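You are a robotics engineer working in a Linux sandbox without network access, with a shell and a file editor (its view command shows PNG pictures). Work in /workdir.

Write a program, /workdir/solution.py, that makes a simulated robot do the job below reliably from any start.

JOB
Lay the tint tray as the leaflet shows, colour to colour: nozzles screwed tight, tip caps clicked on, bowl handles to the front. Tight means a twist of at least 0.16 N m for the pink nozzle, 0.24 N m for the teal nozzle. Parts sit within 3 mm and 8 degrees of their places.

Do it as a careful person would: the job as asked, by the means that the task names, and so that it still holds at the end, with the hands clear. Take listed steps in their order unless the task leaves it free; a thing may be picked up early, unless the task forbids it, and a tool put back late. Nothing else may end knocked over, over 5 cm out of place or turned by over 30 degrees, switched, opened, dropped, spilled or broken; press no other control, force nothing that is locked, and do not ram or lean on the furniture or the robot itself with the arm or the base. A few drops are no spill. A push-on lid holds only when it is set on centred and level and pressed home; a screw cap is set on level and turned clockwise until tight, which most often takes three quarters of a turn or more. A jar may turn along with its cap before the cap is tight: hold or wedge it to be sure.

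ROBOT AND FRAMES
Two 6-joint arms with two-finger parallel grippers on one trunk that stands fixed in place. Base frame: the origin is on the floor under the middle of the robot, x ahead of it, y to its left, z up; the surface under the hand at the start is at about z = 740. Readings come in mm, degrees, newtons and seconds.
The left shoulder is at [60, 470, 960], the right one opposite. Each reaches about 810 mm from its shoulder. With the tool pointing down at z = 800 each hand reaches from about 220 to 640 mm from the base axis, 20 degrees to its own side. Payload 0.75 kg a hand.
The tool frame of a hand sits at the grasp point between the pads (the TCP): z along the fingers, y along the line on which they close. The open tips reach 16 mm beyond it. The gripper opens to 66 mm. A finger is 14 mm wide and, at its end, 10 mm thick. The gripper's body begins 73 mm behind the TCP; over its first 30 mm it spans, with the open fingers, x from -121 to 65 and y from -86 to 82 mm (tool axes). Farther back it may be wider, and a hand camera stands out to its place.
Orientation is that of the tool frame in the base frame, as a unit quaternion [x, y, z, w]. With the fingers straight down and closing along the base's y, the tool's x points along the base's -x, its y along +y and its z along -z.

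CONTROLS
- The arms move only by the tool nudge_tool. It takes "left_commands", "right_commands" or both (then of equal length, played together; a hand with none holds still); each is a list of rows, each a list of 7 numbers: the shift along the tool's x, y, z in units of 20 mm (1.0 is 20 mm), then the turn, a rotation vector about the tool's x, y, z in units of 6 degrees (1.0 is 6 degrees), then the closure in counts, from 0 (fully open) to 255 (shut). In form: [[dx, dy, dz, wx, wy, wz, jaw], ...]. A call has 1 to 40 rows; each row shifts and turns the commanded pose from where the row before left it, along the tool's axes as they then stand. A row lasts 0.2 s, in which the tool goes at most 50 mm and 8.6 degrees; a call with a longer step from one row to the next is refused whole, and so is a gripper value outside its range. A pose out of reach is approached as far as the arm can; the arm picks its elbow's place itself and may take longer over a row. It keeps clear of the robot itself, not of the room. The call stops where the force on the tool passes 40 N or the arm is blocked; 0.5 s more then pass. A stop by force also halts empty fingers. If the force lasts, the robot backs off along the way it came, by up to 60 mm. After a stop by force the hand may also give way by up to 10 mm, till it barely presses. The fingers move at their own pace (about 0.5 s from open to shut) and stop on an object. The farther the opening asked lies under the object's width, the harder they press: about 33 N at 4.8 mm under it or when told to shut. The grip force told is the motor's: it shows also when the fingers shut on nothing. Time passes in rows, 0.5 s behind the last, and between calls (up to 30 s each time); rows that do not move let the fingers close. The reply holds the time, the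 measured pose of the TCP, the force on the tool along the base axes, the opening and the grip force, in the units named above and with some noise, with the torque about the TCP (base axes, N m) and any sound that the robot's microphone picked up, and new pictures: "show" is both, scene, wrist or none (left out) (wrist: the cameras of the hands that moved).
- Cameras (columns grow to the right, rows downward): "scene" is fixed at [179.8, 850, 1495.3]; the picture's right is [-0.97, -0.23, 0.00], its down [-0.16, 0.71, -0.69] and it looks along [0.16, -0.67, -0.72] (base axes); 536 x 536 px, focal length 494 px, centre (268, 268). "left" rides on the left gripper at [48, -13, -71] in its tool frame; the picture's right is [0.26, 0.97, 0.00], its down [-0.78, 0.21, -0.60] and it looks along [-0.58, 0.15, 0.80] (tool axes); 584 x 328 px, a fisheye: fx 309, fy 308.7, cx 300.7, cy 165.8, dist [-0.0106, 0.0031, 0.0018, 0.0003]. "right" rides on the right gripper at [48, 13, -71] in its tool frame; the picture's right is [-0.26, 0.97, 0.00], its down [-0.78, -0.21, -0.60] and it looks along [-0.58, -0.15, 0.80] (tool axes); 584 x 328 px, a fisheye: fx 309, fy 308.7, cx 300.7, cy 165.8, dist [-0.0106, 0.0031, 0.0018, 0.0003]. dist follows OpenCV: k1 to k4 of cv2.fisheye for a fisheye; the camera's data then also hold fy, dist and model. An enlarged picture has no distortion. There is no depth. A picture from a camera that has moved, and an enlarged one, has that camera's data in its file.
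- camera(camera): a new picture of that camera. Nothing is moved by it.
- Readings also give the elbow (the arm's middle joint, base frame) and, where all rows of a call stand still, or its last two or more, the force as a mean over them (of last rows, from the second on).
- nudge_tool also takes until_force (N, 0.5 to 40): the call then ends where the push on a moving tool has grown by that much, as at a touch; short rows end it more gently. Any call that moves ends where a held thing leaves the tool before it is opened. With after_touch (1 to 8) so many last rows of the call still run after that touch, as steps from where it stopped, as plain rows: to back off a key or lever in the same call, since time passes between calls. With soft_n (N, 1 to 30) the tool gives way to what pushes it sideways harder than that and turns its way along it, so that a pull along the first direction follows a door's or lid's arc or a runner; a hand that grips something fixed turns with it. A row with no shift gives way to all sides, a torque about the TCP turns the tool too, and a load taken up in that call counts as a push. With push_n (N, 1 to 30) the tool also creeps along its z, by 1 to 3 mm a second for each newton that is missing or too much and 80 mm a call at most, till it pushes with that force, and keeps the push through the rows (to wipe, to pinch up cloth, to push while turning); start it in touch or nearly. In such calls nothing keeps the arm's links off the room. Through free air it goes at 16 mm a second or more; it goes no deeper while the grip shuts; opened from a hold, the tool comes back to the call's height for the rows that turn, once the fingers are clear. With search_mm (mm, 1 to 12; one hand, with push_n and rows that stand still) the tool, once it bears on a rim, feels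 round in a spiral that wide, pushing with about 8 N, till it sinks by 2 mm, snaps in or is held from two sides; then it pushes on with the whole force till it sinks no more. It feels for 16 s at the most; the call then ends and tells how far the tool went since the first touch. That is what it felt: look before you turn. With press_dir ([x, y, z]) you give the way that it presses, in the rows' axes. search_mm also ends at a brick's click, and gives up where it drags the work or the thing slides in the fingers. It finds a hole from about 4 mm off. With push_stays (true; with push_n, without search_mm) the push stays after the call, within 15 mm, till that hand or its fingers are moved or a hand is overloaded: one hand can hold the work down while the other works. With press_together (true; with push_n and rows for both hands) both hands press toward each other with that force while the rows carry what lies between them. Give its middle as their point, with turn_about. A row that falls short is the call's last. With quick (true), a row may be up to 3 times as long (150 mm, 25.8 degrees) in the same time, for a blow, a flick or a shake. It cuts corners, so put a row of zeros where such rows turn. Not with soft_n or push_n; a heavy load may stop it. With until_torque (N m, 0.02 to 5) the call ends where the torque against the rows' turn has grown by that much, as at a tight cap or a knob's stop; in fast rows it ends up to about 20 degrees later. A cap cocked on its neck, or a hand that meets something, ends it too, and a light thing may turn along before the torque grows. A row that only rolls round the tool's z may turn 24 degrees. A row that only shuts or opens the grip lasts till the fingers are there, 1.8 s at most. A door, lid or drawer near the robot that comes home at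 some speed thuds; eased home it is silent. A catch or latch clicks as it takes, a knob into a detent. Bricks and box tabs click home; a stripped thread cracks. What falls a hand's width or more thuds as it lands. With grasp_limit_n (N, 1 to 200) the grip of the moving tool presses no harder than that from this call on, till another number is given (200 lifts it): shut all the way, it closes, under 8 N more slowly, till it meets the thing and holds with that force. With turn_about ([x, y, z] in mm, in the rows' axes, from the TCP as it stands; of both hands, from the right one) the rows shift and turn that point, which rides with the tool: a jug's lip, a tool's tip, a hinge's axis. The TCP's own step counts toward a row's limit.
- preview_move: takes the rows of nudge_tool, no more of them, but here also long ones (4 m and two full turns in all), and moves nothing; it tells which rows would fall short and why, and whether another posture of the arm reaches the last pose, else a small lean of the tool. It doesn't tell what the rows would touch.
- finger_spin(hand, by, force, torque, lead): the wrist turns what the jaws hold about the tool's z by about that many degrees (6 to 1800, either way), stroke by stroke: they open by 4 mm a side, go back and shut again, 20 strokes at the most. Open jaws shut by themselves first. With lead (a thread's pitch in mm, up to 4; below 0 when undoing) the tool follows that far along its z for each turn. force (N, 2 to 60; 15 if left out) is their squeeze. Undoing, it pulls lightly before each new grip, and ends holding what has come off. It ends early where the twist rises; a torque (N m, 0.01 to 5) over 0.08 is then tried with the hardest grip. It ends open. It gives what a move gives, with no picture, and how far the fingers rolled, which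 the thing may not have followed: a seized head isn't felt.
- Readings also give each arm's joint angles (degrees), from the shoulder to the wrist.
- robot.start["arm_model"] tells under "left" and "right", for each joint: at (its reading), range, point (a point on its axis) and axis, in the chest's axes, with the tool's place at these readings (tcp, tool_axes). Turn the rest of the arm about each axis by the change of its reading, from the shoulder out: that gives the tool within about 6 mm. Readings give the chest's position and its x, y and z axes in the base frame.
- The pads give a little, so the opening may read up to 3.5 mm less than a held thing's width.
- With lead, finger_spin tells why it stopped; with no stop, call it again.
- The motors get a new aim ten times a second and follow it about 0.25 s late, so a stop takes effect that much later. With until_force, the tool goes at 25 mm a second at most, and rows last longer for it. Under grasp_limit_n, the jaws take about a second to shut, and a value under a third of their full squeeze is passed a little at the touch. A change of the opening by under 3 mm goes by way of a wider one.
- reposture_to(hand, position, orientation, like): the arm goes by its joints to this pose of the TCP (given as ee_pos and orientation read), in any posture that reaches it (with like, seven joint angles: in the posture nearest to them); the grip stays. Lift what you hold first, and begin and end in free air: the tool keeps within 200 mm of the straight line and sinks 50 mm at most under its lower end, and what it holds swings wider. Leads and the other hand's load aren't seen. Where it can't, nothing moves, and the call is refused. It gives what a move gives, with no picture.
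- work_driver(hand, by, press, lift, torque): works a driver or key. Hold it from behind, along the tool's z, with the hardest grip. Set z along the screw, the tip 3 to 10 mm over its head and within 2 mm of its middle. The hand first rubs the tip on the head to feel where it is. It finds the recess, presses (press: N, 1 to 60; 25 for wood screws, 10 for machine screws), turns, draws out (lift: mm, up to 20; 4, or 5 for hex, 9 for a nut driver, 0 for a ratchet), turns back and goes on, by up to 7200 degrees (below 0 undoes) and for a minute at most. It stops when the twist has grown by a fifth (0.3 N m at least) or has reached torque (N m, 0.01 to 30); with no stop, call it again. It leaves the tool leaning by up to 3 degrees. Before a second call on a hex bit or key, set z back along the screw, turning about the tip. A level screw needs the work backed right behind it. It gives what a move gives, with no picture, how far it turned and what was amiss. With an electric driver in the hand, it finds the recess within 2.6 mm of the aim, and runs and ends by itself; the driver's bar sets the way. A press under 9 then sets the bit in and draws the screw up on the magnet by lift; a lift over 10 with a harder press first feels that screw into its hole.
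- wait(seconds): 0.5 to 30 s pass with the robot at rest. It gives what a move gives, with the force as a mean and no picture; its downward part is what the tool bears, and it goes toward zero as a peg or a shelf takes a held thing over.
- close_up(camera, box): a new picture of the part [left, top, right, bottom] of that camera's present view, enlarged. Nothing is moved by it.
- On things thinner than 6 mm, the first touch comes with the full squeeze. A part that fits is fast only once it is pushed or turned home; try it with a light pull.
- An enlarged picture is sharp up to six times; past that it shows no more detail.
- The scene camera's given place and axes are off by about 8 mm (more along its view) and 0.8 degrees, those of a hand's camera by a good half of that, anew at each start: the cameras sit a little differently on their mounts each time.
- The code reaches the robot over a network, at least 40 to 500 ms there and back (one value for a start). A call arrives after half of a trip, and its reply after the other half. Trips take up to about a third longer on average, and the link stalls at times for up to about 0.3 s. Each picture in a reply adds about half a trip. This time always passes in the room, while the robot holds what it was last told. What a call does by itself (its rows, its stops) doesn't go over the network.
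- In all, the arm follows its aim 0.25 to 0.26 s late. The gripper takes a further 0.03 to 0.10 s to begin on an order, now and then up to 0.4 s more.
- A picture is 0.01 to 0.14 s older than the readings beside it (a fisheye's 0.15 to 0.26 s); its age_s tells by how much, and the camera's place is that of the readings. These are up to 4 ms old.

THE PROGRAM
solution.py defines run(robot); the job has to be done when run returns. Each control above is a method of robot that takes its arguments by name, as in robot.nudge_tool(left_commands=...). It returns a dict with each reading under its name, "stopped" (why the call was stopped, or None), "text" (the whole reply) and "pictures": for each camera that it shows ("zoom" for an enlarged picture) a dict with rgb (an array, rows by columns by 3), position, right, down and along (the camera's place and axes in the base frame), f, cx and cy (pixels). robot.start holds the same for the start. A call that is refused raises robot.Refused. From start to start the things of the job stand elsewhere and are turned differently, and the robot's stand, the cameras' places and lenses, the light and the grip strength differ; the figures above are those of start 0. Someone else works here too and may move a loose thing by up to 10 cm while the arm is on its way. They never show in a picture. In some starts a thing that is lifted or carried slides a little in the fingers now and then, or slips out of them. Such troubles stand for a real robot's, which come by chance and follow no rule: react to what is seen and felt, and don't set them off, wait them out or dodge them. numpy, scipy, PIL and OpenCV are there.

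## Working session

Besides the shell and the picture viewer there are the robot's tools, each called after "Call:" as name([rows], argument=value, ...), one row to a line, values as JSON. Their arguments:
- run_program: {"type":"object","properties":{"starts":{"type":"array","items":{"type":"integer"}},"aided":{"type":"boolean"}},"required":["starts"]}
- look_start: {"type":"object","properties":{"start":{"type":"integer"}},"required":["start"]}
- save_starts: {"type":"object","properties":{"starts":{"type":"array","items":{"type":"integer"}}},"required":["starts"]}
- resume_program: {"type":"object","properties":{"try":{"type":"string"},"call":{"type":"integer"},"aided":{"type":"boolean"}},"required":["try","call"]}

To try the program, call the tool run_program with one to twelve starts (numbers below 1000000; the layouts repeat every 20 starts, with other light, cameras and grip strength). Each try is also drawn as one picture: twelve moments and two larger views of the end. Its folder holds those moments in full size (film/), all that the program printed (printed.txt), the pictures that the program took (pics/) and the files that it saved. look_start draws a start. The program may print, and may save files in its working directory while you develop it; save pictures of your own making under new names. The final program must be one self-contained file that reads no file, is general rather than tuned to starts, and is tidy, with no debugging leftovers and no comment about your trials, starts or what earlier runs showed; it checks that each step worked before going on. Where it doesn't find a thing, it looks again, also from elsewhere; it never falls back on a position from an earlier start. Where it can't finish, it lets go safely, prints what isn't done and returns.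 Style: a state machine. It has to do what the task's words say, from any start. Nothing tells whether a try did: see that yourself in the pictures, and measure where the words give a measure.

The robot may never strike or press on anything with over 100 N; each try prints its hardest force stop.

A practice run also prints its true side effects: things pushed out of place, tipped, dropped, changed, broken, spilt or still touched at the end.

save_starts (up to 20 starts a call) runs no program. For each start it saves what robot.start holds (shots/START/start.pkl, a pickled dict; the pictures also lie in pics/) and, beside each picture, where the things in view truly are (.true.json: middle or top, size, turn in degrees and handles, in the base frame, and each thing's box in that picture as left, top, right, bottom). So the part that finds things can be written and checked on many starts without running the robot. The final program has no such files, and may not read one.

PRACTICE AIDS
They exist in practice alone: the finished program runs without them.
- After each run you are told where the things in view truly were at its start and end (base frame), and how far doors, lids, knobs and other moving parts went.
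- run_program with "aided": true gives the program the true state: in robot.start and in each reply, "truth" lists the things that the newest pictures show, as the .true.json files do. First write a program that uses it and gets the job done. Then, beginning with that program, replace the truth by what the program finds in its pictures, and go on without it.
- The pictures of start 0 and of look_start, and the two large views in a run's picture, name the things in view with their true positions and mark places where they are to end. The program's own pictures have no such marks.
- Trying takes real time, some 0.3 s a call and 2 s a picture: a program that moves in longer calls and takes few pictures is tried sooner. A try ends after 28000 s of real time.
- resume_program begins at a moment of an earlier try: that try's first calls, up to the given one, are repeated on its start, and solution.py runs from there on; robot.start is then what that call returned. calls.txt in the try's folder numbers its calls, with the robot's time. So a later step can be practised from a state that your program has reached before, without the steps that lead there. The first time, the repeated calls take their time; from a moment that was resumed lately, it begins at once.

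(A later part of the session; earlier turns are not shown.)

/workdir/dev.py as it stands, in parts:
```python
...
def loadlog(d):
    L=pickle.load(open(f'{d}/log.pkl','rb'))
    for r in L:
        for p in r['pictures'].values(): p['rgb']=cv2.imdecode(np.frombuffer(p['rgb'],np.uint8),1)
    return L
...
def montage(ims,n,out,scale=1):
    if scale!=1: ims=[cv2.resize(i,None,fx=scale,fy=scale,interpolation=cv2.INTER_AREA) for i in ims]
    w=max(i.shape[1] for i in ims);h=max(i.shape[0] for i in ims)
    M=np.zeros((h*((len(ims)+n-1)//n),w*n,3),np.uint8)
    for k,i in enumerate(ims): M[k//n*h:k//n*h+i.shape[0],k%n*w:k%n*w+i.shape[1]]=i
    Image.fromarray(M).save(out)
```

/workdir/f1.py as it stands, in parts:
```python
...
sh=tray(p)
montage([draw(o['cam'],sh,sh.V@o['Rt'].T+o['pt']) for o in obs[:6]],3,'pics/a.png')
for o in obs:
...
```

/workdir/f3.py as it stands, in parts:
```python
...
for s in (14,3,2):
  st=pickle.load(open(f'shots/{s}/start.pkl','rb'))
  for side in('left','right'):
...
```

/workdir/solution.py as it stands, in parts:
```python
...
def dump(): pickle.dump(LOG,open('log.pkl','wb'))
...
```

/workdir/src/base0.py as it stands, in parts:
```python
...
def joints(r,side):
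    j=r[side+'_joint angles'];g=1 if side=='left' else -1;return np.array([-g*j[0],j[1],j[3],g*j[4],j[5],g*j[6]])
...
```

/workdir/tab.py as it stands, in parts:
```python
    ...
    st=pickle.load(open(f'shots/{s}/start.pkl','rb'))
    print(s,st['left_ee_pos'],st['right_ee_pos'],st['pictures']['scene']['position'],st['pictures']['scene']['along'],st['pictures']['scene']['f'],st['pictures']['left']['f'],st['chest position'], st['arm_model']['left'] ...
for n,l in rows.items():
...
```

Call:
run_program(starts=[0,23])

```text
start 0: the program ran to its end; ended at 64 s after 70 calls; force stops 1, the hardest at 46 N; side effects: none; picture: runs/006_start0/film.png
truly, at the start (base frame, mm): tint tray middle [331.0, 198.0, 766.0], turned -86.0 degrees; pink colour bowl middle [473.0, 460.0, 766.0], turned -20.0 degrees; pink banded bottle middle [527.0, -76.0, 797.0], turned 173.0 degrees; pink tint tube middle [223.0, -71.0, 750.0], turned -3.0 degrees; pink colour brush middle [483.0, 210.0, 753.0], turned 180.0 degrees; teal colour bowl middle [285.0, 491.0, 766.0], turned 21.0 degrees; teal banded bottle middle [557.0, 1.0, 797.0], turned 98.0 degrees; teal tint tube middle [313.0, -88.0, 750.0], turned 3.0 degrees; teal colour brush middle [536.0, 179.0, 753.0], turned 180.0 degrees; pink nozzle middle [458.0, -11.0, 765.0], turned -88.0 degrees; pink tip cap middle [405.0, -39.0, 749.0], turned -85.0 degrees; teal nozzle middle [456.0, -110.0, 765.0], turned -66.0 degrees; teal tip cap middle [390.0, -134.0, 749.0], turned -130.0 degrees; brush rest middle [509.0, 194.0, 745.0], turned -91.0 degrees; tint tray leaflet middle [687.0, 320.0, 873.0], turned -89.0 degrees
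truly, at the end (base frame, mm): tint tray middle [331.0, 198.0, 766.0], turned -86.0 degrees; pink colour bowl middle [473.0, 460.0, 766.0], turned -20.0 degrees; pink banded bottle middle [527.0, -76.0, 797.0], turned 173.0 degrees; pink tint tube middle [223.0, -71.0, 750.0], turned -3.0 degrees; pink colour brush middle [483.0, 210.0, 753.0], turned 180.0 degrees; teal colour bowl middle [285.0, 491.0, 766.0], turned 21.0 degrees; teal banded bottle middle [557.0, 1.0, 797.0], turned 98.0 degrees; teal tint tube middle [313.0, -88.0, 750.0], turned 3.0 degrees; teal colour brush middle [536.0, 179.0, 753.0], turned 180.0 degrees; pink nozzle middle [458.0, -11.0, 765.0], turned -88.0 degrees; pink tip cap middle [405.0, -39.0, 749.0], turned -85.0 degrees; teal nozzle middle [456.0, -110.0, 765.0], turned -66.0 degrees; teal tip cap middle [390.0, -134.0, 749.0], turned -130.0 degrees; brush rest middle [509.0, 194.0, 745.0], turned -91.0 degrees; tint tray leaflet middle [687.0, 320.0, 873.0], turned -89.0 degrees; conditioner bottle middle [420.0, -509.0, 997.0], turned -79.0 degrees

start 23: the program ran to its end; ended at 60 s after 70 calls; force stops 0; side effects: none; picture: runs/006_start23/film.png
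truly, at the start (base frame, mm): tint tray middle [378.0, 47.0, 766.0], turned -88.0 degrees; pink colour bowl middle [576.0, 238.0, 766.0], turned 3.0 degrees; pink banded bottle middle [581.0, -242.0, 797.0], turned -70.0 degrees; pink tint tube middle [283.0, -224.0, 750.0], turned -10.0 degrees; pink colour brush middle [546.0, 63.0, 753.0], turned -177.0 degrees; teal colour bowl middle [383.0, 354.0, 766.0], turned -99.0 degrees; teal banded bottle middle [582.0, -104.0, 797.0], turned -85.0 degrees; teal tint tube middle [363.0, -214.0, 750.0], turned -4.0 degrees; teal colour brush middle [601.0, 35.0, 753.0], turned -177.0 degrees; pink nozzle middle [553.0, -168.0, 765.0], turned -67.0 degrees; pink tip cap middle [433.0, -150.0, 749.0], turned 141.0 degrees; teal nozzle middle [487.0, -195.0, 765.0], turned -63.0 degrees; teal tip cap middle [422.0, -272.0, 749.0], turned -75.0 degrees; brush rest middle [574.0, 49.0, 745.0], turned -88.0 degrees
truly, at the end (base frame, mm): tint tray middle [378.0, 47.0, 766.0], turned -88.0 degrees; pink colour bowl middle [576.0, 238.0, 766.0], turned 3.0 degrees; pink banded bottle middle [581.0, -242.0, 797.0], turned -70.0 degrees; pink tint tube middle [283.0, -224.0, 750.0], turned -10.0 degrees; pink colour brush middle [546.0, 63.0, 753.0], turned -177.0 degrees; teal colour bowl middle [383.0, 354.0, 766.0], turned -99.0 degrees; teal banded bottle middle [582.0, -104.0, 797.0], turned -85.0 degrees; teal tint tube middle [363.0, -214.0, 750.0], turned -4.0 degrees; teal colour brush middle [601.0, 35.0, 753.0], turned -177.0 degrees; pink nozzle middle [553.0, -168.0, 765.0], turned -67.0 degrees; pink tip cap middle [433.0, -150.0, 749.0], turned 141.0 degrees; teal nozzle middle [487.0, -195.0, 765.0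], turned -63.0 degrees; teal tip cap middle [422.0, -272.0, 749.0], turned -75.0 degrees; brush rest middle [574.0, 49.0, 745.0], turned -88.0 degrees; tint tray leaflet middle [786.0, 122.0, 873.0], turned -97.0 degrees
```

```bash
cd /workdir; ls -l --time-style=full-iso runs/006_start*/printed.txt; python3 - <<'E'
from dev import *
for s in (0,23):
    L=[r for r in loadlog(f'runs/006_start{s}') if r['tag']=='goq' and r['side']=='left']
    for k in range(34):
        print(' | '.join(f"{np.round(r['cq'][1]-L[o]['cq'][1],1):4} lag{np.round(joints(r,'left')-r['cq'],1)} mv{np.round(joints(r,'left')-joints(L[o+max(k-1,0)],'left'),1)}".replace('  ',' ') for o in ((0,34) if s==0 else (34,)) for r in [L[o+k]]))
E
```

```text
-rw-r--r-- 1 agent agent 0 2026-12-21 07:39:02.696267554 +0000 runs/006_start0/printed.txt
-rw-r--r-- 1 agent agent 0 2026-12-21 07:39:03.677337886 +0000 runs/006_start23/printed.txt
 0.0 lag[ 0.  0. -1.5 0.6 0.7 -0.2] mv[0. 0. 0. 0. 0. 0.] |  0.0 lag[-0. -0.2 -0.2 -0.2 0.6 0.2] mv[0. 0. 0. 0. 0. 0.]
 3.0 lag[-0.4 -0.4 -0.  0.2 -0.1 -0.2] mv[ 0.8 2.6 -1.5 1.4 1.  1.8] |  3.0 lag[-0.1 -0.4 0.3 -0.4 -0. -0.1] mv[ 1.1 2.8 -2.5 1.6 1.2 1.5]
 3.3 lag[-0.2 -0.3 -0.  0.3 0. -0.2] mv[ 0.3 0.4 -0.3 0.3 0.3 0.2] |  3.3 lag[-0.1 -0.5 0.2 -0.2 0.1 -0.2] mv[ 0.1 0.2 -0.4 0.4 0.3 0.1]
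 3.6 lag[-0.3 -0.6 0.2 0.1 -0. -0.3] mv[ 0.  0. -0.1 0.  0.1 0.1] |  3.6 lag[ 0.1 -0.3 0.  0.1 0.1 -0.4] mv[ 0.3 0.5 -0.5 0.4 0.2 0. ]
 3.3 lag[-0.1 -0.3 -0.2 0.4 0.1 -0.2] mv[ 0.1 0. -0.1 0.1 0. -0.1] |  3.3 lag[ 0.2 0. -0.3 0.2 0.3 -0.2] mv[0. 0. 0. 0. 0. 0.]
 3.0 lag[ 0.  0. -0.5 0.3 0.3 -0.1] mv[ 0.  0.  0. -0.3 0. -0.1] |  3.0 lag[ 0.2 0.3 -0.7 0.  0.5 0.1] mv[-0.1 0. -0.1 -0.4 0.  0.1]
 2.7 lag[ 0.1 0.3 -0.7 0.4 0.5 0.1] mv[ 0.  0.  0.1 -0.1 0.  0. ] |  2.7 lag[ 0.2 0.7 -0.7 -0.1 0.5 0.3] mv[-0.1 0.1 0.3 -0.3 -0.2 0. ]
 2.4 lag[ 0.2 0.6 -0.7 0.6 0.4 0.1] mv[ 0.  0.  0.3 0. -0.3 -0.2] |  2.4 lag[ 0.2 1. -0.9 -0.  0.5 0.2] mv[-0.1 0.  0.1 -0.1 -0.1 -0.2]
 2.1 lag[ 0.2 0.9 -0.4 0.4 0.2 -0.1] mv[-0.2 0.  0.6 -0.3 -0.4 -0.3] |  2.1 lag[ 0.3 1.3 -1.  0.1 0.6 0.3] mv[-0.1 0.  0.2 -0.1 -0.1 -0.1]
 1.8 lag[ 0.2 1.2 -0.5 0.6 0.3 0. ] mv[-0.1 0.  0.2 0.  0. -0.1] |  1.8 lag[ 0.1 1.6 -1. -0.3 0.8 0.4] mv[-0.3 0.  0.3 -0.5 0. -0.1]
 1.5 lag[ 0.1 1.4 -0.4 0.4 0.2 0.1] mv[-0.2 -0.1 0.4 -0.4 -0.3 -0.1] |  1.5 lag[ 0.1 1.9 -1. -0.3 0.9 0.4] mv[-0.1 0.  0.3 -0.2 -0.1 -0.2]
 1.2 lag[ 0.  1.6 -0.5 0.2 0.3 0.3] mv[-0.2 -0.1 0.2 -0.4 -0.1 0. ] |  1.2 lag[ 0.2 2.1 -1.2 -0.1 0.9 0.3] mv[ 0. -0.1 0.1 0. -0.2 -0.3]
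 0.7 lag[ 0.2 1.6 -0.5 0.5 0.2 -0. ] mv[ 0. -0.5 0.5 0. -0.4 -0.6] |  0.7 lag[ 0.  2.5 -1.2 -0.2 1.  0.1] mv[-0.4 -0.1 0.5 -0.4 -0.2 -0.5]
 0.2 lag[ 0.3 1.7 -0.6 0.4 0.5 -0.1] mv[-0.1 -0.4 0.4 -0.4 0. -0.4] |  0.2 lag[ 0.1 2.6 -1.3 -0.2 1.  0.3] mv[-0.1 -0.4 0.4 -0.3 -0.3 -0.1]
-0.3 lag[ 0.3 1.4 -0.3 0.6 0.3 -0.3] mv[-0.2 -0.8 0.8 -0.1 -0.5 -0.5] | -0.3 lag[ 0.  2.5 -1.2 -0.2 1.  0.2] mv[-0.3 -0.6 0.6 -0.3 -0.3 -0.4]
-0.3 lag[ 0.2 1.3 -0.2 0.3 0.2 -0.3] mv[-0.1 -0.1 0.1 -0.3 -0.1 0. ] | -0.3 lag[ 0.  2.5 -1.1 -0.2 0.9 0.2] mv[ 0.  0.  0.1 0. -0.1 0. ]
-0.3 lag[ 0.2 1.3 -0.2 0.3 0.2 -0.3] mv[0. 0. 0. 0. 0. 0.] | -0.3 lag[ 0.  2.4 -1. -0.2 0.9 0.1] mv[ 0. -0.1 0.1 0.  0. -0.1]
-0.3 lag[ 0.1 1.3 -0.2 0.3 0.2 -0.3] mv[-0.1 0.  0.  0.  0.  0. ] | -0.3 lag[ 0.  2.4 -0.9 -0.2 0.9 0.1] mv[0. 0. 0.1 0. 0. 0. ]
 0.2 lag[-0.1 0.7 0.4 -0.1 -0.1 -0.2] mv[ 0. -0.1 0.1 -0.1 0.  0.4] |  0.2 lag[-0.1 1.8 -0.3 -0.3 0.3 -0.1] mv[ 0.1 -0.1 0.1 0.2 -0.3 0.1]
 0.7 lag[-0.2 0.2 0.4 -0.2 -0.2 -0. ] mv[ 0.1 0. -0.5 0.2 0.2 0.5] |  0.7 lag[-0.2 1.3 0.2 -0.5 0.2 -0.2] mv[0.1 0. 0. 0.1 0.2 0.2]
 1.2 lag[-0.1 -0.3 0.4 0.2 0. -0.4] mv[ 0.3 0. -0.5 0.7 0.5 -0.1] |  1.2 lag[-0.3 0.7 0.1 -0.4 0.3 0.1] mv[ 0.1 -0.1 -0.6 0.4 0.4 0.6]
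 1.7 lag[-0.1 -0.8 0.4 0.2 -0.1 -0.3] mv[ 0.2 0. -0.5 0.3 0.2 0.4] |  1.7 lag[-0.3 0.2 0.4 -0.4 0.1 -0.2] mv[ 0.2 0. -0.2 0.3 0.1 0. ]
 2.2 lag[-0.2 -0.8 0.5 0.2 -0.2 -0.2] mv[ 0.1 0.5 -0.4 0.3 0.2 0.4] |  2.2 lag[-0.2 -0.3 0.1 -0.2 0.3 -0. ] mv[ 0.3 0. -0.8 0.5 0.5 0.5]
 2.7 lag[-0.2 -0.8 0.5 0.2 -0.1 -0.1] mv[ 0.2 0.5 -0.5 0.3 0.4 0.4] |  2.7 lag[-0.2 -0.4 0.1 -0.2 0.2 -0.3] mv[ 0.2 0.4 -0.5 0.3 0.2 0. ]
 3.2 lag[-0.2 -0.7 0.5 0.1 -0.1 -0.1] mv[ 0.2 0.6 -0.5 0.2 0.3 0.3] |  3.2 lag[-0.1 -0.6 0.5 -0.3 -0.1 -0.2] mv[ 0.3 0.3 -0.1 0.2 0.  0.4]
 3.7 lag[-0.2 -0.8 0.5 0.1 0. -0.1] mv[ 0.2 0.4 -0.5 0.3 0.4 0.3] |  3.7 lag[-0.1 -0.2 -0.1 -0.4 0.4 0.1] mv[ 0.2 0.9 -1.1 0.2 0.8 0.6]
-0.3 lag[ 0.  1.7 -0.7 0.4 0.4 0.4] mv[-1.4 -1.5 2.8 -2.1 -2. -1.9] | -0.3 lag[ 0.2 2.6 -1.  0.2 0.5 0.3] mv[-1.3 -1.2 3.1 -1.8 -2.3 -2.2]
 1.2 lag[-0.3 0.1 0.3 -0.1 0.1 -0.1] mv[ 0.3 -0.1 -0.5 0.4 0.6 0.4] |  1.2 lag[-0.2 0.9 0.6 -0.3 -0.2 -0.2] mv[ 0.2 -0.2 0.1 0.4 0.2 0.4]
 1.2 lag[-0.3 0.1 0.2 -0.1 0.1 -0.1] mv[ 0.  0. -0.1 0.  0.  0. ] |  1.2 lag[-0.2 0.9 0.6 -0.2 -0.2 -0.2] mv[0. 0. 0. 0.1 0. 0. ]
 1.2 lag[-0.3 0.1 0.2 -0.1 0.1 -0.1] mv[0. 0. 0. 0. 0. 0.] |  1.2 lag[-0.2 0.9 0.5 -0.2 -0.2 -0.2] mv[ 0.  0. -0.1 0.  0.  0. ]
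 3.7 lag[ 0. -0.9 0.8 0.3 -0.5 -0.5] mv[ 1.3 1.5 -1.9 1.9 0.9 1.1] |  3.7 lag[-0.1 -0.7 0.5 -0.5 -0. -0. ] mv[ 1.1 0.9 -2.5 1.2 1.7 1.7]
 2.2 lag[ 0.3 0.7 -0.6 0.6 0.4 -0.1] mv[-0.3 0.1 0.1 -0.6 0. -0.5] |  2.2 lag[ 0.4 1. -0.4 0.2 0.3 -0.1] mv[-0.1 0.2 0.6 -0.2 -0.6 -1. ]
 2.2 lag[ 0.3 0.7 -0.5 0.6 0.4 -0.1] mv[0. 0. 0.1 0. 0. 0. ] |  2.2 lag[ 0.4 1. -0.3 0.2 0.2 -0.1] mv[ 0.  0.  0.1 0. -0.1 0. ]
 2.2 lag[ 0.3 0.7 -0.5 0.6 0.4 -0.1] mv[0. 0. 0. 0. 0. 0.] |  2.2 lag[ 0.3 1. -0.3 0.2 0.2 -0.1] mv[-0.1 0.  0.  0.  0.  0. ]
 0.0 lag[ 0.1 -0.4 0.  0.1 0.4 0.1] mv[0. 0. 0. 0. 0. 0.]
 3.0 lag[-0.1 -0.8 0.7 -0.2 -0.1 -0.2] mv[ 1.  2.6 -2.3 1.5 1.3 1.5]
 3.3 lag[-0.2 -0.7 0.5 -0.1 -0. -0.3] mv[ 0.  0.4 -0.5 0.3 0.3 0.1]
 3.6 lag[-0.1 -0.5 0.3 0.2 0. -0.4] mv[ 0.2 0.5 -0.5 0.4 0.2 0.1]
 3.3 lag[ 0.1 -0.2 0.  0.2 0.2 0. ] mv[ 0.1 0.  0. -0.1 0.  0.2]
 3.0 lag[ 0.1 0.1 -0.3 0.1 0.4 0.1] mv[-0.1 0.  0. -0.3 0. -0.1]
 2.7 lag[ 0.1 0.4 -0.1 0.3 0.1 0.3] mv[-0.1 0.  0.5 0. -0.5 0. ]
 2.4 lag[ 0.1 0.7 -0.2 -0.1 0.  0.4] mv[-0.1 0.  0.2 -0.6 -0.2 0. ]
 2.1 lag[ 0.3 1. -0.2 0.1 0.1 0.2] mv[ 0.  0.  0.3 0. -0.1 -0.4]
 1.8 lag[ 0.2 1.3 -0.5 -0.1 0.3 0.4] mv[-0.2 0.  0. -0.3 0.  0. ]
 1.5 lag[ 0.2 1.6 -0.8 -0.2 0.5 0.1] mv[-0.1 0.  0. -0.3 0. -0.5]
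 1.2 lag[ 0.1 1.8 -0.5 -0.1 0.5 0.3] mv[-0.2 -0.1 0.6 -0.1 -0.2 0. ]
 0.7 lag[ 0.3 2. -0.9 0.3 0.7 -0.1] mv[ 0. -0.3 0.1 0.1 -0.1 -0.7]
 0.2 lag[ 0.2 2. -0.6 0.1 0.4 0.2] mv[-0.3 -0.5 0.8 -0.5 -0.6 0. ]
-0.3 lag[ 0.2 1.9 -0.5 0.2 0.2 0.1] mv[-0.2 -0.6 0.6 -0.2 -0.5 -0.4]
-0.3 lag[ 0.2 1.8 -0.3 0.2 0.1 0.1] mv[ 0. -0.1 0.2 0. -0.1 0. ]
-0.3 lag[ 0.2 1.8 -0.3 0.2 0.1 0.1] mv[0. 0. 0. 0. 0. 0.]
-0.3 lag[ 0.2 1.8 -0.2 0.2 0.1 0.1] mv[0. 0. 0.1 0. 0. 0. ]
 0.2 lag[-0.1 1.2 0.3 -0. -0.1 -0. ] mv[-0.1 -0.1 0.  0.1 0.1 0.2]
 0.7 lag[-0.1 0.7 -0.1 -0.1 0.2 -0.2] mv[ 0.2 0. -0.9 0.2 0.6 0.1]
 1.2 lag[-0.1 0.2 0. -0. -0. -0.4] mv[ 0.2 0. -0.4 0.4 0.1 0.1]
 1.7 lag[-0.1 -0.3 0. -0.  0.2 -0.3] mv[ 0.2 0. -0.5 0.3 0.5 0.4]
 2.2 lag[-0.1 -0.3 -0.2 -0.1 0.3 -0.2] mv[ 0.2 0.5 -0.7 0.2 0.4 0.4]
 2.7 lag[-0.1 -0.6 0.3 -0.1 -0. -0.5] mv[0.2 0.2 0. 0.3 0. 0. ]
 3.2 lag[-0.1 -0.6 0.3 -0. -0.1 -0.2] mv[ 0.2 0.5 -0.5 0.4 0.2 0.6]
 3.7 lag[-0.2 -0.4 -0.1 -0.1 0.4 -0. ] mv[ 0.1 0.7 -0.9 0.2 0.8 0.5]
-0.3 lag[ 0.2 2.2 -0.8 0.1 0.4 0.5] mv[-1.2 -1.4 3.3 -2.2 -2.4 -1.9]
 1.2 lag[-0.1 0.6 0.3 -0. -0.1 -0.2] mv[ 0.3 -0.1 -0.4 0.8 0.4 0.2]
 1.2 lag[-0.1 0.6 0.3 -0. -0.1 -0.2] mv[0. 0. 0. 0. 0. 0.]
 1.2 lag[ 0.  0.6 0.3 -0. -0.1 -0.2] mv[0.1 0. 0. 0. 0. 0. ]
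 3.7 lag[-0.1 -0.7 0.6 -0.1 -0.2 -0.3] mv[ 0.9 1.2 -2.2 1.4 1.4 1.4]
 2.2 lag[ 0.2 0.9 -0.2 0.2 0.2 0.4] mv[-0.3 0.1 0.7 -0.6 -0.5 -0.2]
 2.2 lag[ 0.1 0.9 -0.1 0.1 0.2 0.4] mv[-0.1 0.  0.1 -0.1 0.  0. ]
 2.2 lag[ 0.1 0.8 -0.1 0.1 0.2 0.4] mv[ 0. -0.1 0.  0.  0.  0. ]
```

```bash
cd /workdir; python3 - <<'E'
from dev import *
L=loadlog('runs/006_start0')
for r in L:
    if r.get('stopped'): print(r['right_ee_pos'],r['right_orientation'],r['right_contact_force'],r['right_ft_torque'],r['stopped'])
ims=[]
for s in (6,10,18,16,11,19):
    st=pickle.load(open(f'shots/{s}/start.pkl','rb'));c=st['pictures']['scene']
    im=cv2.resize(c['rgb'],None,fx=1.25,fy=1.25,interpolation=cv2.INTER_CUBIC)
    for x in range(0,536,50):
        cv2.putText(im,str(x),(int(x*1.25),10),0,.35,(255,0,0));cv2.putText(im,str(x),(0,int(x*1.25)),0,.35,(255,0,0))
    ims.append(im)
montage(ims,3,'pics/a.png')
E
```

```text
[260.0, -116.0, 978.1] [-0.125, 0.992, 0.003, -0.008] [-3.8, -3.3, -5.0] [-0.47, 0.39, 0.53] stopped in row 3 (right hand): the force on the tool passed its limit at 46 N (the readings are from after the stop); the commanded pose is now the measured one
```

View /workdir/pics/a.png

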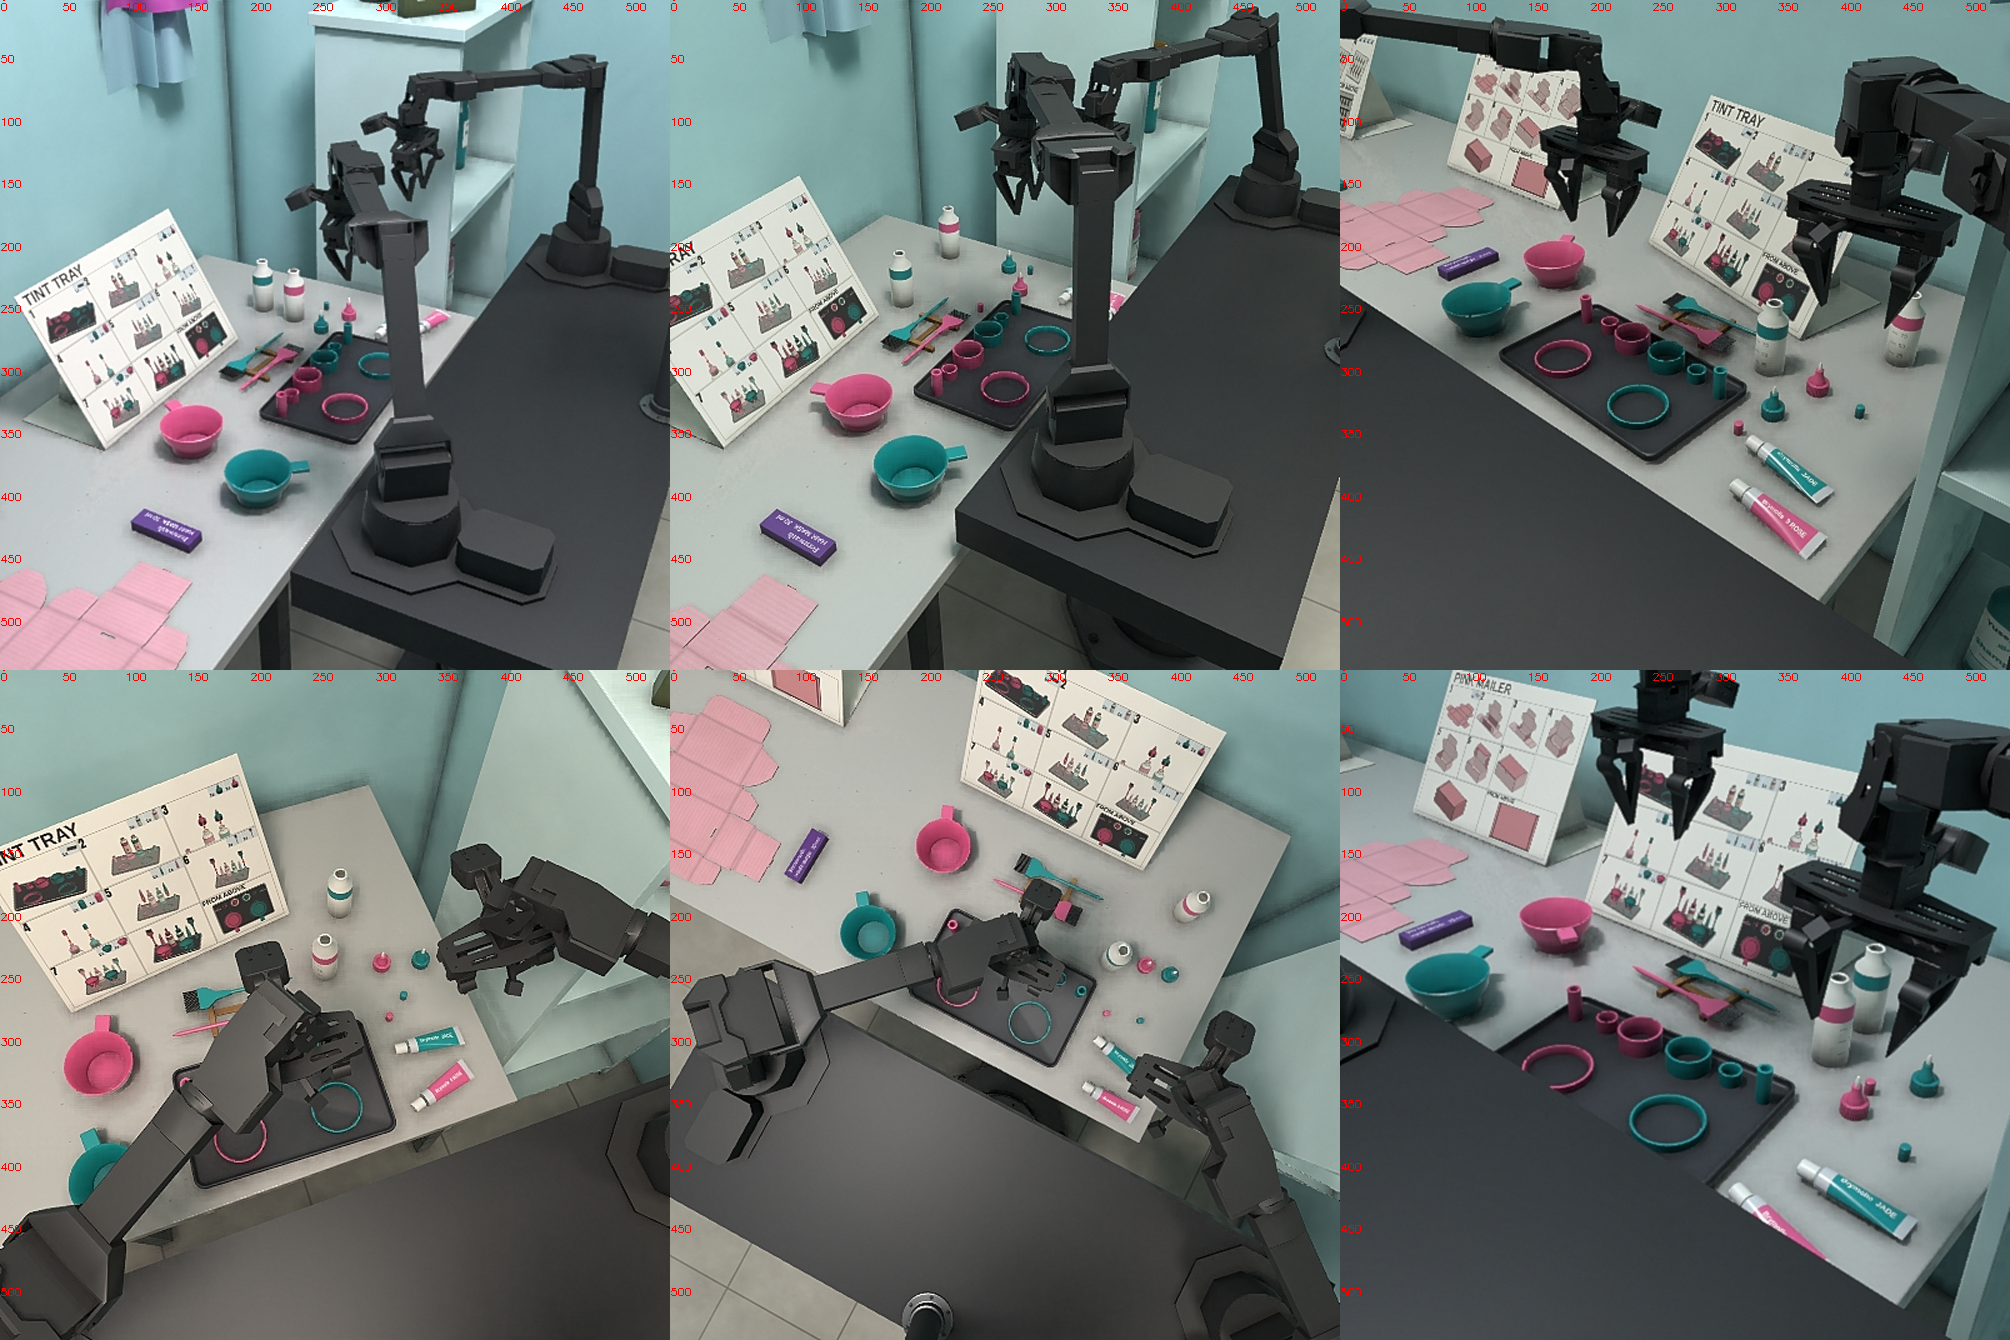

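```bash
cd /workdir; cat > src/a_geom.py <<'E'
"""Lays the tint tray: bottles, nozzles, tip caps, tubes, brushes and bowls, in the leaflet's order.

Units are mm, degrees and newtons; poses are 4 x 4 matrices in the base frame.
"""
import cv2
import numpy as np
from scipy.ndimage import gaussian_filter1d
from scipy.optimize import least_squares
from scipy.spatial.transform import Rotation

# ---------------------------------------------------------------- geometry

UP = np.array([0.0, 0.0, 1.0])


def norm(v):
    return float(np.linalg.norm(v))


def unit(v):
    return np.asarray(v, float) / max(norm(v), 1e-9)


def wrap(angle):
    return (angle + 180.0) % 360.0 - 180.0


def angle_between(a, b):
    return float(np.degrees(np.arccos(np.clip(unit(a) @ unit(b), -1.0, 1.0))))


def frame(rotation=None, place=(0, 0, 0)):
    pose = np.eye(4)
    if rotation is not None:
        pose[:3, :3] = rotation
    pose[:3, 3] = place
    return pose


def shift(x=0.0, y=0.0, z=0.0):
    return frame(None, (x, y, z))


def turn(x=0.0, y=0.0, z=0.0):
    """The pose of a turn, given as a rotation vector."""
    return frame(cv2.Rodrigues(np.radians([float(x), float(y), float(z)]))[0])


def turn_of(pose):
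    return np.degrees(Rotation.from_matrix(pose[:3, :3]).as_rotvec())


def invert(pose):
    return frame(pose[:3, :3].T, -pose[:3, :3].T @ pose[:3, 3])


def carry(pose, points):
    return np.asarray(points, float) @ pose[:3, :3].T + pose[:3, 3]


def step(x):
    """The pose of three shifts and three turns."""
    return shift(*x[:3]) @ turn(*x[3:6])


def step_of(pose):
    return np.r_[pose[:3, 3], turn_of(pose)]


def blend(a, b, t):
    return a @ step(step_of(invert(a) @ b) * t)


def heading(v):
    return float(np.degrees(np.arctan2(v[1], v[0])))


def squared_up(rotation):
    u, _, vt = np.linalg.svd(rotation)
    return u @ vt


# ---------------------------------------------------------------- the arms' kinematics

SHOULDER = {"left": np.array([60.0, 470.0, 960.0]), "right": np.array([60.0, -470.0, 960.0])}
UPPER_ARM = np.array([59.55, 0.0, 300.0])
FOREARM = 300.0
HAND = 199.7
JOINT_LOW = np.array([-150.0, -95.0, 20.0, -160.0, 12.0, -168.0])
JOINT_HIGH = np.array([150.0, 68.0, 160.0, 160.0, 120.0, 168.0])


def _about_z(angle):
    c, s = np.cos(np.radians(angle)), np.sin(np.radians(angle))
    return np.array([[c, -s, 0.0], [s, c, 0.0], [0.0, 0.0, 1.0]])


def _about_y(angle):
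    c, s = np.cos(np.radians(angle)), np.sin(np.radians(angle))
    return np.array([[c, 0.0, s], [0.0, 1.0, 0.0], [-s, 0.0, c]])


def links(side, q):
    """The elbow, the wrist and the tool's pose at the joint angles q."""
    waist = _about_z(q[0])
    elbow = SHOULDER[side] + waist @ _about_y(q[1]) @ UPPER_ARM
    forearm = waist @ _about_y(q[1] + q[2])
    wrist = elbow + FOREARM * forearm[:, 2]
    tool = forearm @ _about_z(-q[3]) @ _about_y(q[4]) @ _about_z(-q[5])
    return elbow, wrist, frame(tool, wrist + HAND * tool[:, 2])


def forward(side, q):
    return links(side, q)[2]


def backward(side, pose):
    """The joint angles, elbow up, that give this pose of the tool; None beyond the arm's reach."""
    w = pose[:3, 3] - HAND * pose[:3, 2] - SHOULDER[side]
    upper = norm(UPPER_ARM)
    crook = np.arctan2(UPPER_ARM[0], UPPER_ARM[2])
    cosine = (w @ w - upper ** 2 - FOREARM ** 2) / (2 * upper * FOREARM)
    if abs(cosine) > 1:
        return None
    bend = np.arccos(cosine)
    lean = np.arctan2(np.hypot(w[0], w[1]), w[2]) - np.arctan2(FOREARM * np.sin(bend), upper + FOREARM * cosine)
    q0, q1, q2 = np.degrees([np.arctan2(w[1], w[0]), lean - crook, bend + crook])
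    m = (_about_z(q0) @ _about_y(q1 + q2)).T @ pose[:3, :3]
    hand = [-np.arctan2(m[1, 2], m[0, 2]), np.arccos(np.clip(m[2, 2], -1, 1)), -np.arctan2(m[2, 1], -m[2, 0])]
    return np.r_[q0, q1, q2, np.degrees(hand)]


def posture(side, pose):
    """As backward, but only well inside the joints' ranges and away from singular postures."""
    q = backward(side, pose)
    return q if q is not None and (q > JOINT_LOW).all() and (q < JOINT_HIGH).all() else None


def jacobian(side, q):
    """The tool's shift (mm) and turn (degrees), in base axes, for one degree of each joint."""
    pose = forward(side, q)
    columns = []
    for change in np.eye(6) * 0.01:
        moved = forward(side, q + change)
        spin = moved[:3, :3] @ pose[:3, :3].T
        columns.append(np.r_[moved[:3, 3] - pose[:3, 3], np.degrees([spin[2, 1], spin[0, 2], spin[1, 0]])] / 0.01)
    return np.array(columns).T


def pointing(place, yaw, lean=0.0):
    """The tool pointing down, leaning by `lean` toward the heading `yaw`, its camera behind."""
    return shift(*place) @ turn(z=yaw) @ turn(y=180.0 - lean)


E
cat > exp/e4.py <<'E'
import pickle
np.set_printoptions(precision=2,suppress=True,linewidth=160)
def rd(r,s): return frame(Rotation.from_quat(r[s+'_orientation']).as_matrix(),r[s+'_ee_pos'])
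def run(robot):
    s='left'
    r=robot.start
    print(rd(r,s)[:3,3],r[s+'_orientation'])
    C=pointing([330,200,1000],-20,0)
    r=robot.reposture_to(hand=s,position=[float(x) for x in C[:3,3]],orientation=[float(x) for x in Rotation.from_matrix(C[:3,:3]).as_quat()])
    print(r['text'][-300:])
    print('after',backward(s,rd(r,s))-backward(s,C))
    st={'C':C}
    def send(qs,**k):
        rows=[]
        for q in qs:
            T=forward(s,q);x=step_of(invert(st['C'])@T);n=int(max(1,np.ceil(norm(x[:3])/45),np.ceil(norm(x[3:])/8)))
            q0=backward(s,st['C'])
            for i in range(n):
                T=forward(s,q0+(q-q0)*(i+1)/n);x=step_of(invert(st['C'])@T);st['C']=T
                rows.append([float(v) for v in np.r_[x[:3]/20,x[3:]/6]]+[0])
        r=robot.nudge_tool(left_commands=rows,**k)
        return r,backward(s,rd(r,s))
    out=[]
    for P in (pointing([400,250,930],0,0),pointing([450,30,930],-50,15)):
        q=backward(s,P)
        send([q-4])
        lags={}
        for sg in (1,-1,1,-1):
            t=q+sg*3*np.array([1,1,-1,1,1,1]);r,m=send([t,t]);print('lag',sg,m-t,r['left_contact_force'],r['left_ft_torque']);lags[sg]=m-t;out.append((t,m,r['left_contact_force'],r['left_ft_torque']))
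        b=(lags[1]+lags[-1])/2;d=abs(lags[1]-lags[-1])/2
        print('b',b,'d',d)
        for frac in (0,0,.5,.5,-.5,-.5,.8,.8,-.8,-.8):
            t=m-b+frac*d;t0=r['time_s'];r,m2=send([t]*10);print('creep',frac,(m2-m),'per s per deg',(m2-m)/(r['time_s']-t0)/(frac*d+1e-9)*(frac!=0));m=m2;out.append((t,m,r['left_contact_force'],r['left_ft_torque']))
        for k in range(2):
            goal=q+np.random.default_rng(k).uniform(-2,2,6)
            for it in range(8):
                e=goal-m;u=np.clip(4*e,-.9*d,.9*d);r,m=send([goal-b+u]*3);x=forward(s,m);y=forward(s,goal)
                print('servo',it,goal-m,x[:3,3]-y[:3,3]);out.append((goal-b+u,m,r['left_contact_force'],r['left_ft_torque']))
    pickle.dump(out,open('out.pkl','wb'))
E
cat src/a_geom.py exp/e4.py > solution.py
```

```text
(no output)
```

Call:
run_program(starts=[2])

```text
start 2: the program ran to its end; ended at 110 s after 63 calls; force stops 0; side effects: none; picture: runs/007_start2/film.png
truly, at the start (base frame, mm): tint tray middle [353.0, 56.0, 766.0], turned -88.0 degrees; pink colour bowl middle [538.0, 395.0, 766.0], turned -15.0 degrees; pink banded bottle middle [594.0, -240.0, 797.0], turned 135.0 degrees; pink tint tube middle [287.0, -200.0, 750.0], turned 15.0 degrees; pink colour brush middle [543.0, 132.0, 753.0], turned 170.0 degrees; teal colour bowl middle [350.0, 356.0, 766.0], turned 30.0 degrees; teal banded bottle middle [543.0, -64.0, 797.0], turned 90.0 degrees; teal tint tube middle [373.0, -198.0, 750.0], turned 3.0 degrees; teal colour brush middle [590.0, 93.0, 753.0], turned 170.0 degrees; pink nozzle middle [569.0, -128.0, 765.0], turned -122.0 degrees; pink tip cap middle [464.0, -188.0, 749.0], turned 100.0 degrees; teal nozzle middle [503.0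, -142.0, 765.0], turned 171.0 degrees; teal tip cap middle [528.0, -192.0, 749.0], turned -59.0 degrees; brush rest middle [567.0, 112.0, 745.0], turned -100.0 degrees
truly, at the end (base frame, mm): tint tray middle [353.0, 56.0, 766.0], turned -88.0 degrees; pink colour bowl middle [538.0, 395.0, 766.0], turned -15.0 degrees; pink banded bottle middle [594.0, -240.0, 797.0], turned 135.0 degrees; pink tint tube middle [287.0, -200.0, 750.0], turned 15.0 degrees; pink colour brush middle [543.0, 132.0, 753.0], turned 170.0 degrees; teal colour bowl middle [350.0, 356.0, 766.0], turned 30.0 degrees; teal banded bottle middle [543.0, -64.0, 797.0], turned 90.0 degrees; teal tint tube middle [373.0, -198.0, 750.0], turned 3.0 degrees; teal colour brush middle [590.0, 93.0, 753.0], turned 170.0 degrees; pink nozzle middle [569.0, -128.0, 765.0], turned -122.0 degrees; pink tip cap middle [464.0, -188.0, 749.0], turned 100.0 degrees; teal nozzle middle [503.0, -142.0, 765.0], turned 171.0 degrees; teal tip cap middle [528.0, -192.0, 749.0], turned -59.0 degrees; brush rest middle [567.0, 112.0, 745.0], turned -100.0 degrees; tint tray leaflet middle [778.0, 179.0, 873.0], turned -96.0 degrees
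] [-0.06  0.24  0.24]
servo 7 [ 0.04  0.17 -0.14  0.14  0.17 -0.03] [0.04 0.14 0.54]
lag 1 [-0.14  0.39  0.01 -0.1   0.06 -0.24] [-4.7, 3.9, 2.4] [-0.23, -0.37, -0.01]
lag -1 [-0.03  2.81 -0.1  -0.12  0.22  0.64] [18.9, -22.3, 1.0] [0.27, 0.35, 0.03]
lag 1 [-0.26  0.6   0.66 -0.26 -0.25 -0.12] [-20.8, 19.9, -5.3] [-0.23, -0.37, -0.02]
lag -1 [0.16 2.72 0.17 0.28 0.15 0.13] [19.2, -22.5, 1.0] [0.3, 0.36, 0.1]
b [-0.05  1.66  0.42  0.01 -0.05  0.  ] d [0.21 1.06 0.25 0.27 0.2  0.13]
creep 0 [-0.02 -0.04  0.03 -0.    0.01  0.02] per s per deg [-0. -0.  0. -0.  0.  0.]
creep 0 [ 0.02 -0.06  0.03  0.08 -0.13 -0.1 ] per s per deg [ 0. -0.  0.  0. -0. -0.]
creep 0.5 [ 0.02  0.01  0.28 -0.02 -0.03  0.05] per s per deg [ 0.06  0.01  0.84 -0.06 -0.09  0.29]
creep 0.5 [-0.04 -0.03  0.39 -0.08 -0.2   0.07] per s per deg [-0.15 -0.03  1.2  -0.23 -0.76  0.45]
creep -0.5 [ 0.04 -0.03 -0.04 -0.04 -0.04 -0.03] per s per deg [-0.14  0.02  0.11  0.1   0.13  0.18]
creep -0.5 [-0.02 -0.03 -0.11 -0.    0.13  0.01] per s per deg [ 0.06  0.02  0.33  0.01 -0.51 -0.06]
creep 0.8 [ 0.04 -0.01  0.13  0.14  0.2   0.08] per s per deg [ 0.08 -0.    0.24  0.23  0.46  0.29]
creep 0.8 [-0.01  0.01  0.06  0.02  0.02  0.21] per s per deg [-0.01  0.    0.12  0.03  0.05  0.75]
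creep -0.8 [-0.15  0.   -0.14 -0.46  0.08  0.17] per s per deg [ 0.34 -0.    0.27  0.82 -0.18 -0.66]
creep -0.8 [-0.03 -0.09 -0.27 -0.03 -0.01 -0.02] per s per deg [0.07 0.04 0.51 0.06 0.01 0.07]
servo 0 [-0.07 -0.15 -0.36 -0.21  0.29  0.22] [-0.2   0.3  -3.47]
servo 1 [ 0.01 -0.22  0.3   0.1  -0.29 -0.06] [ 0.2   0.1  -0.67]
servo 2 [ 0.01 -0.14  0.21 -0.03  0.04  0.  ] [ 0.4  -0.8  -0.17]
servo 3 [ 0.02 -0.12  0.12  0.04 -0.06 -0.06] [ 0.1  -0.2  -0.57]
servo 4 [ 0.02 -0.05 -0.3   0.09  0.39 -0.08] [ 0.2  -0.1  -1.97]
servo 5 [-0.   -0.02  0.23 -0.12 -0.07 -0.11] [ 0.1  -0.7   1.13]
servo 6 [ 0.01 -0.07 -0.01  0.08  0.14 -0.02] [ 0.4  -0.2  -0.67]
servo 7 [-0.04 -0.07  0.07 -0.17 -0.22 -0.06] [-0.4   0.3  -0.47]
servo 0 [-0.04  0.39  0.04  0.07 -0.38 -0.31] [-0.09  1.08  3.96]
servo 1 [-0.04  0.29  0.17  0.02 -0.51 -0.3 ] [-0.19  0.98  3.56]
servo 2 [ 0.02  0.34  0.03  0.16 -0.09 -0.23] [0.21 0.18 3.56]
servo 3 [-0.    0.34 -0.09 -0.25  0.04 -0.  ] [-0.59 -0.52  3.06]
servo 4 [-0.01  0.    0.33  0.43 -0.57 -0.05] [0.71 1.48 1.46]
servo 5 [ 0.01 -0.05  0.25  0.37 -0.3  -0.05] [0.81 0.78 0.76]
servo 6 [-0.01  0.05  0.07  0.15 -0.12 -0.08] [0.41 0.48 0.86]
servo 7 [-0.03  0.05 -0.18  0.07  0.3   0.01] [ 0.61  0.08 -0.34]
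```

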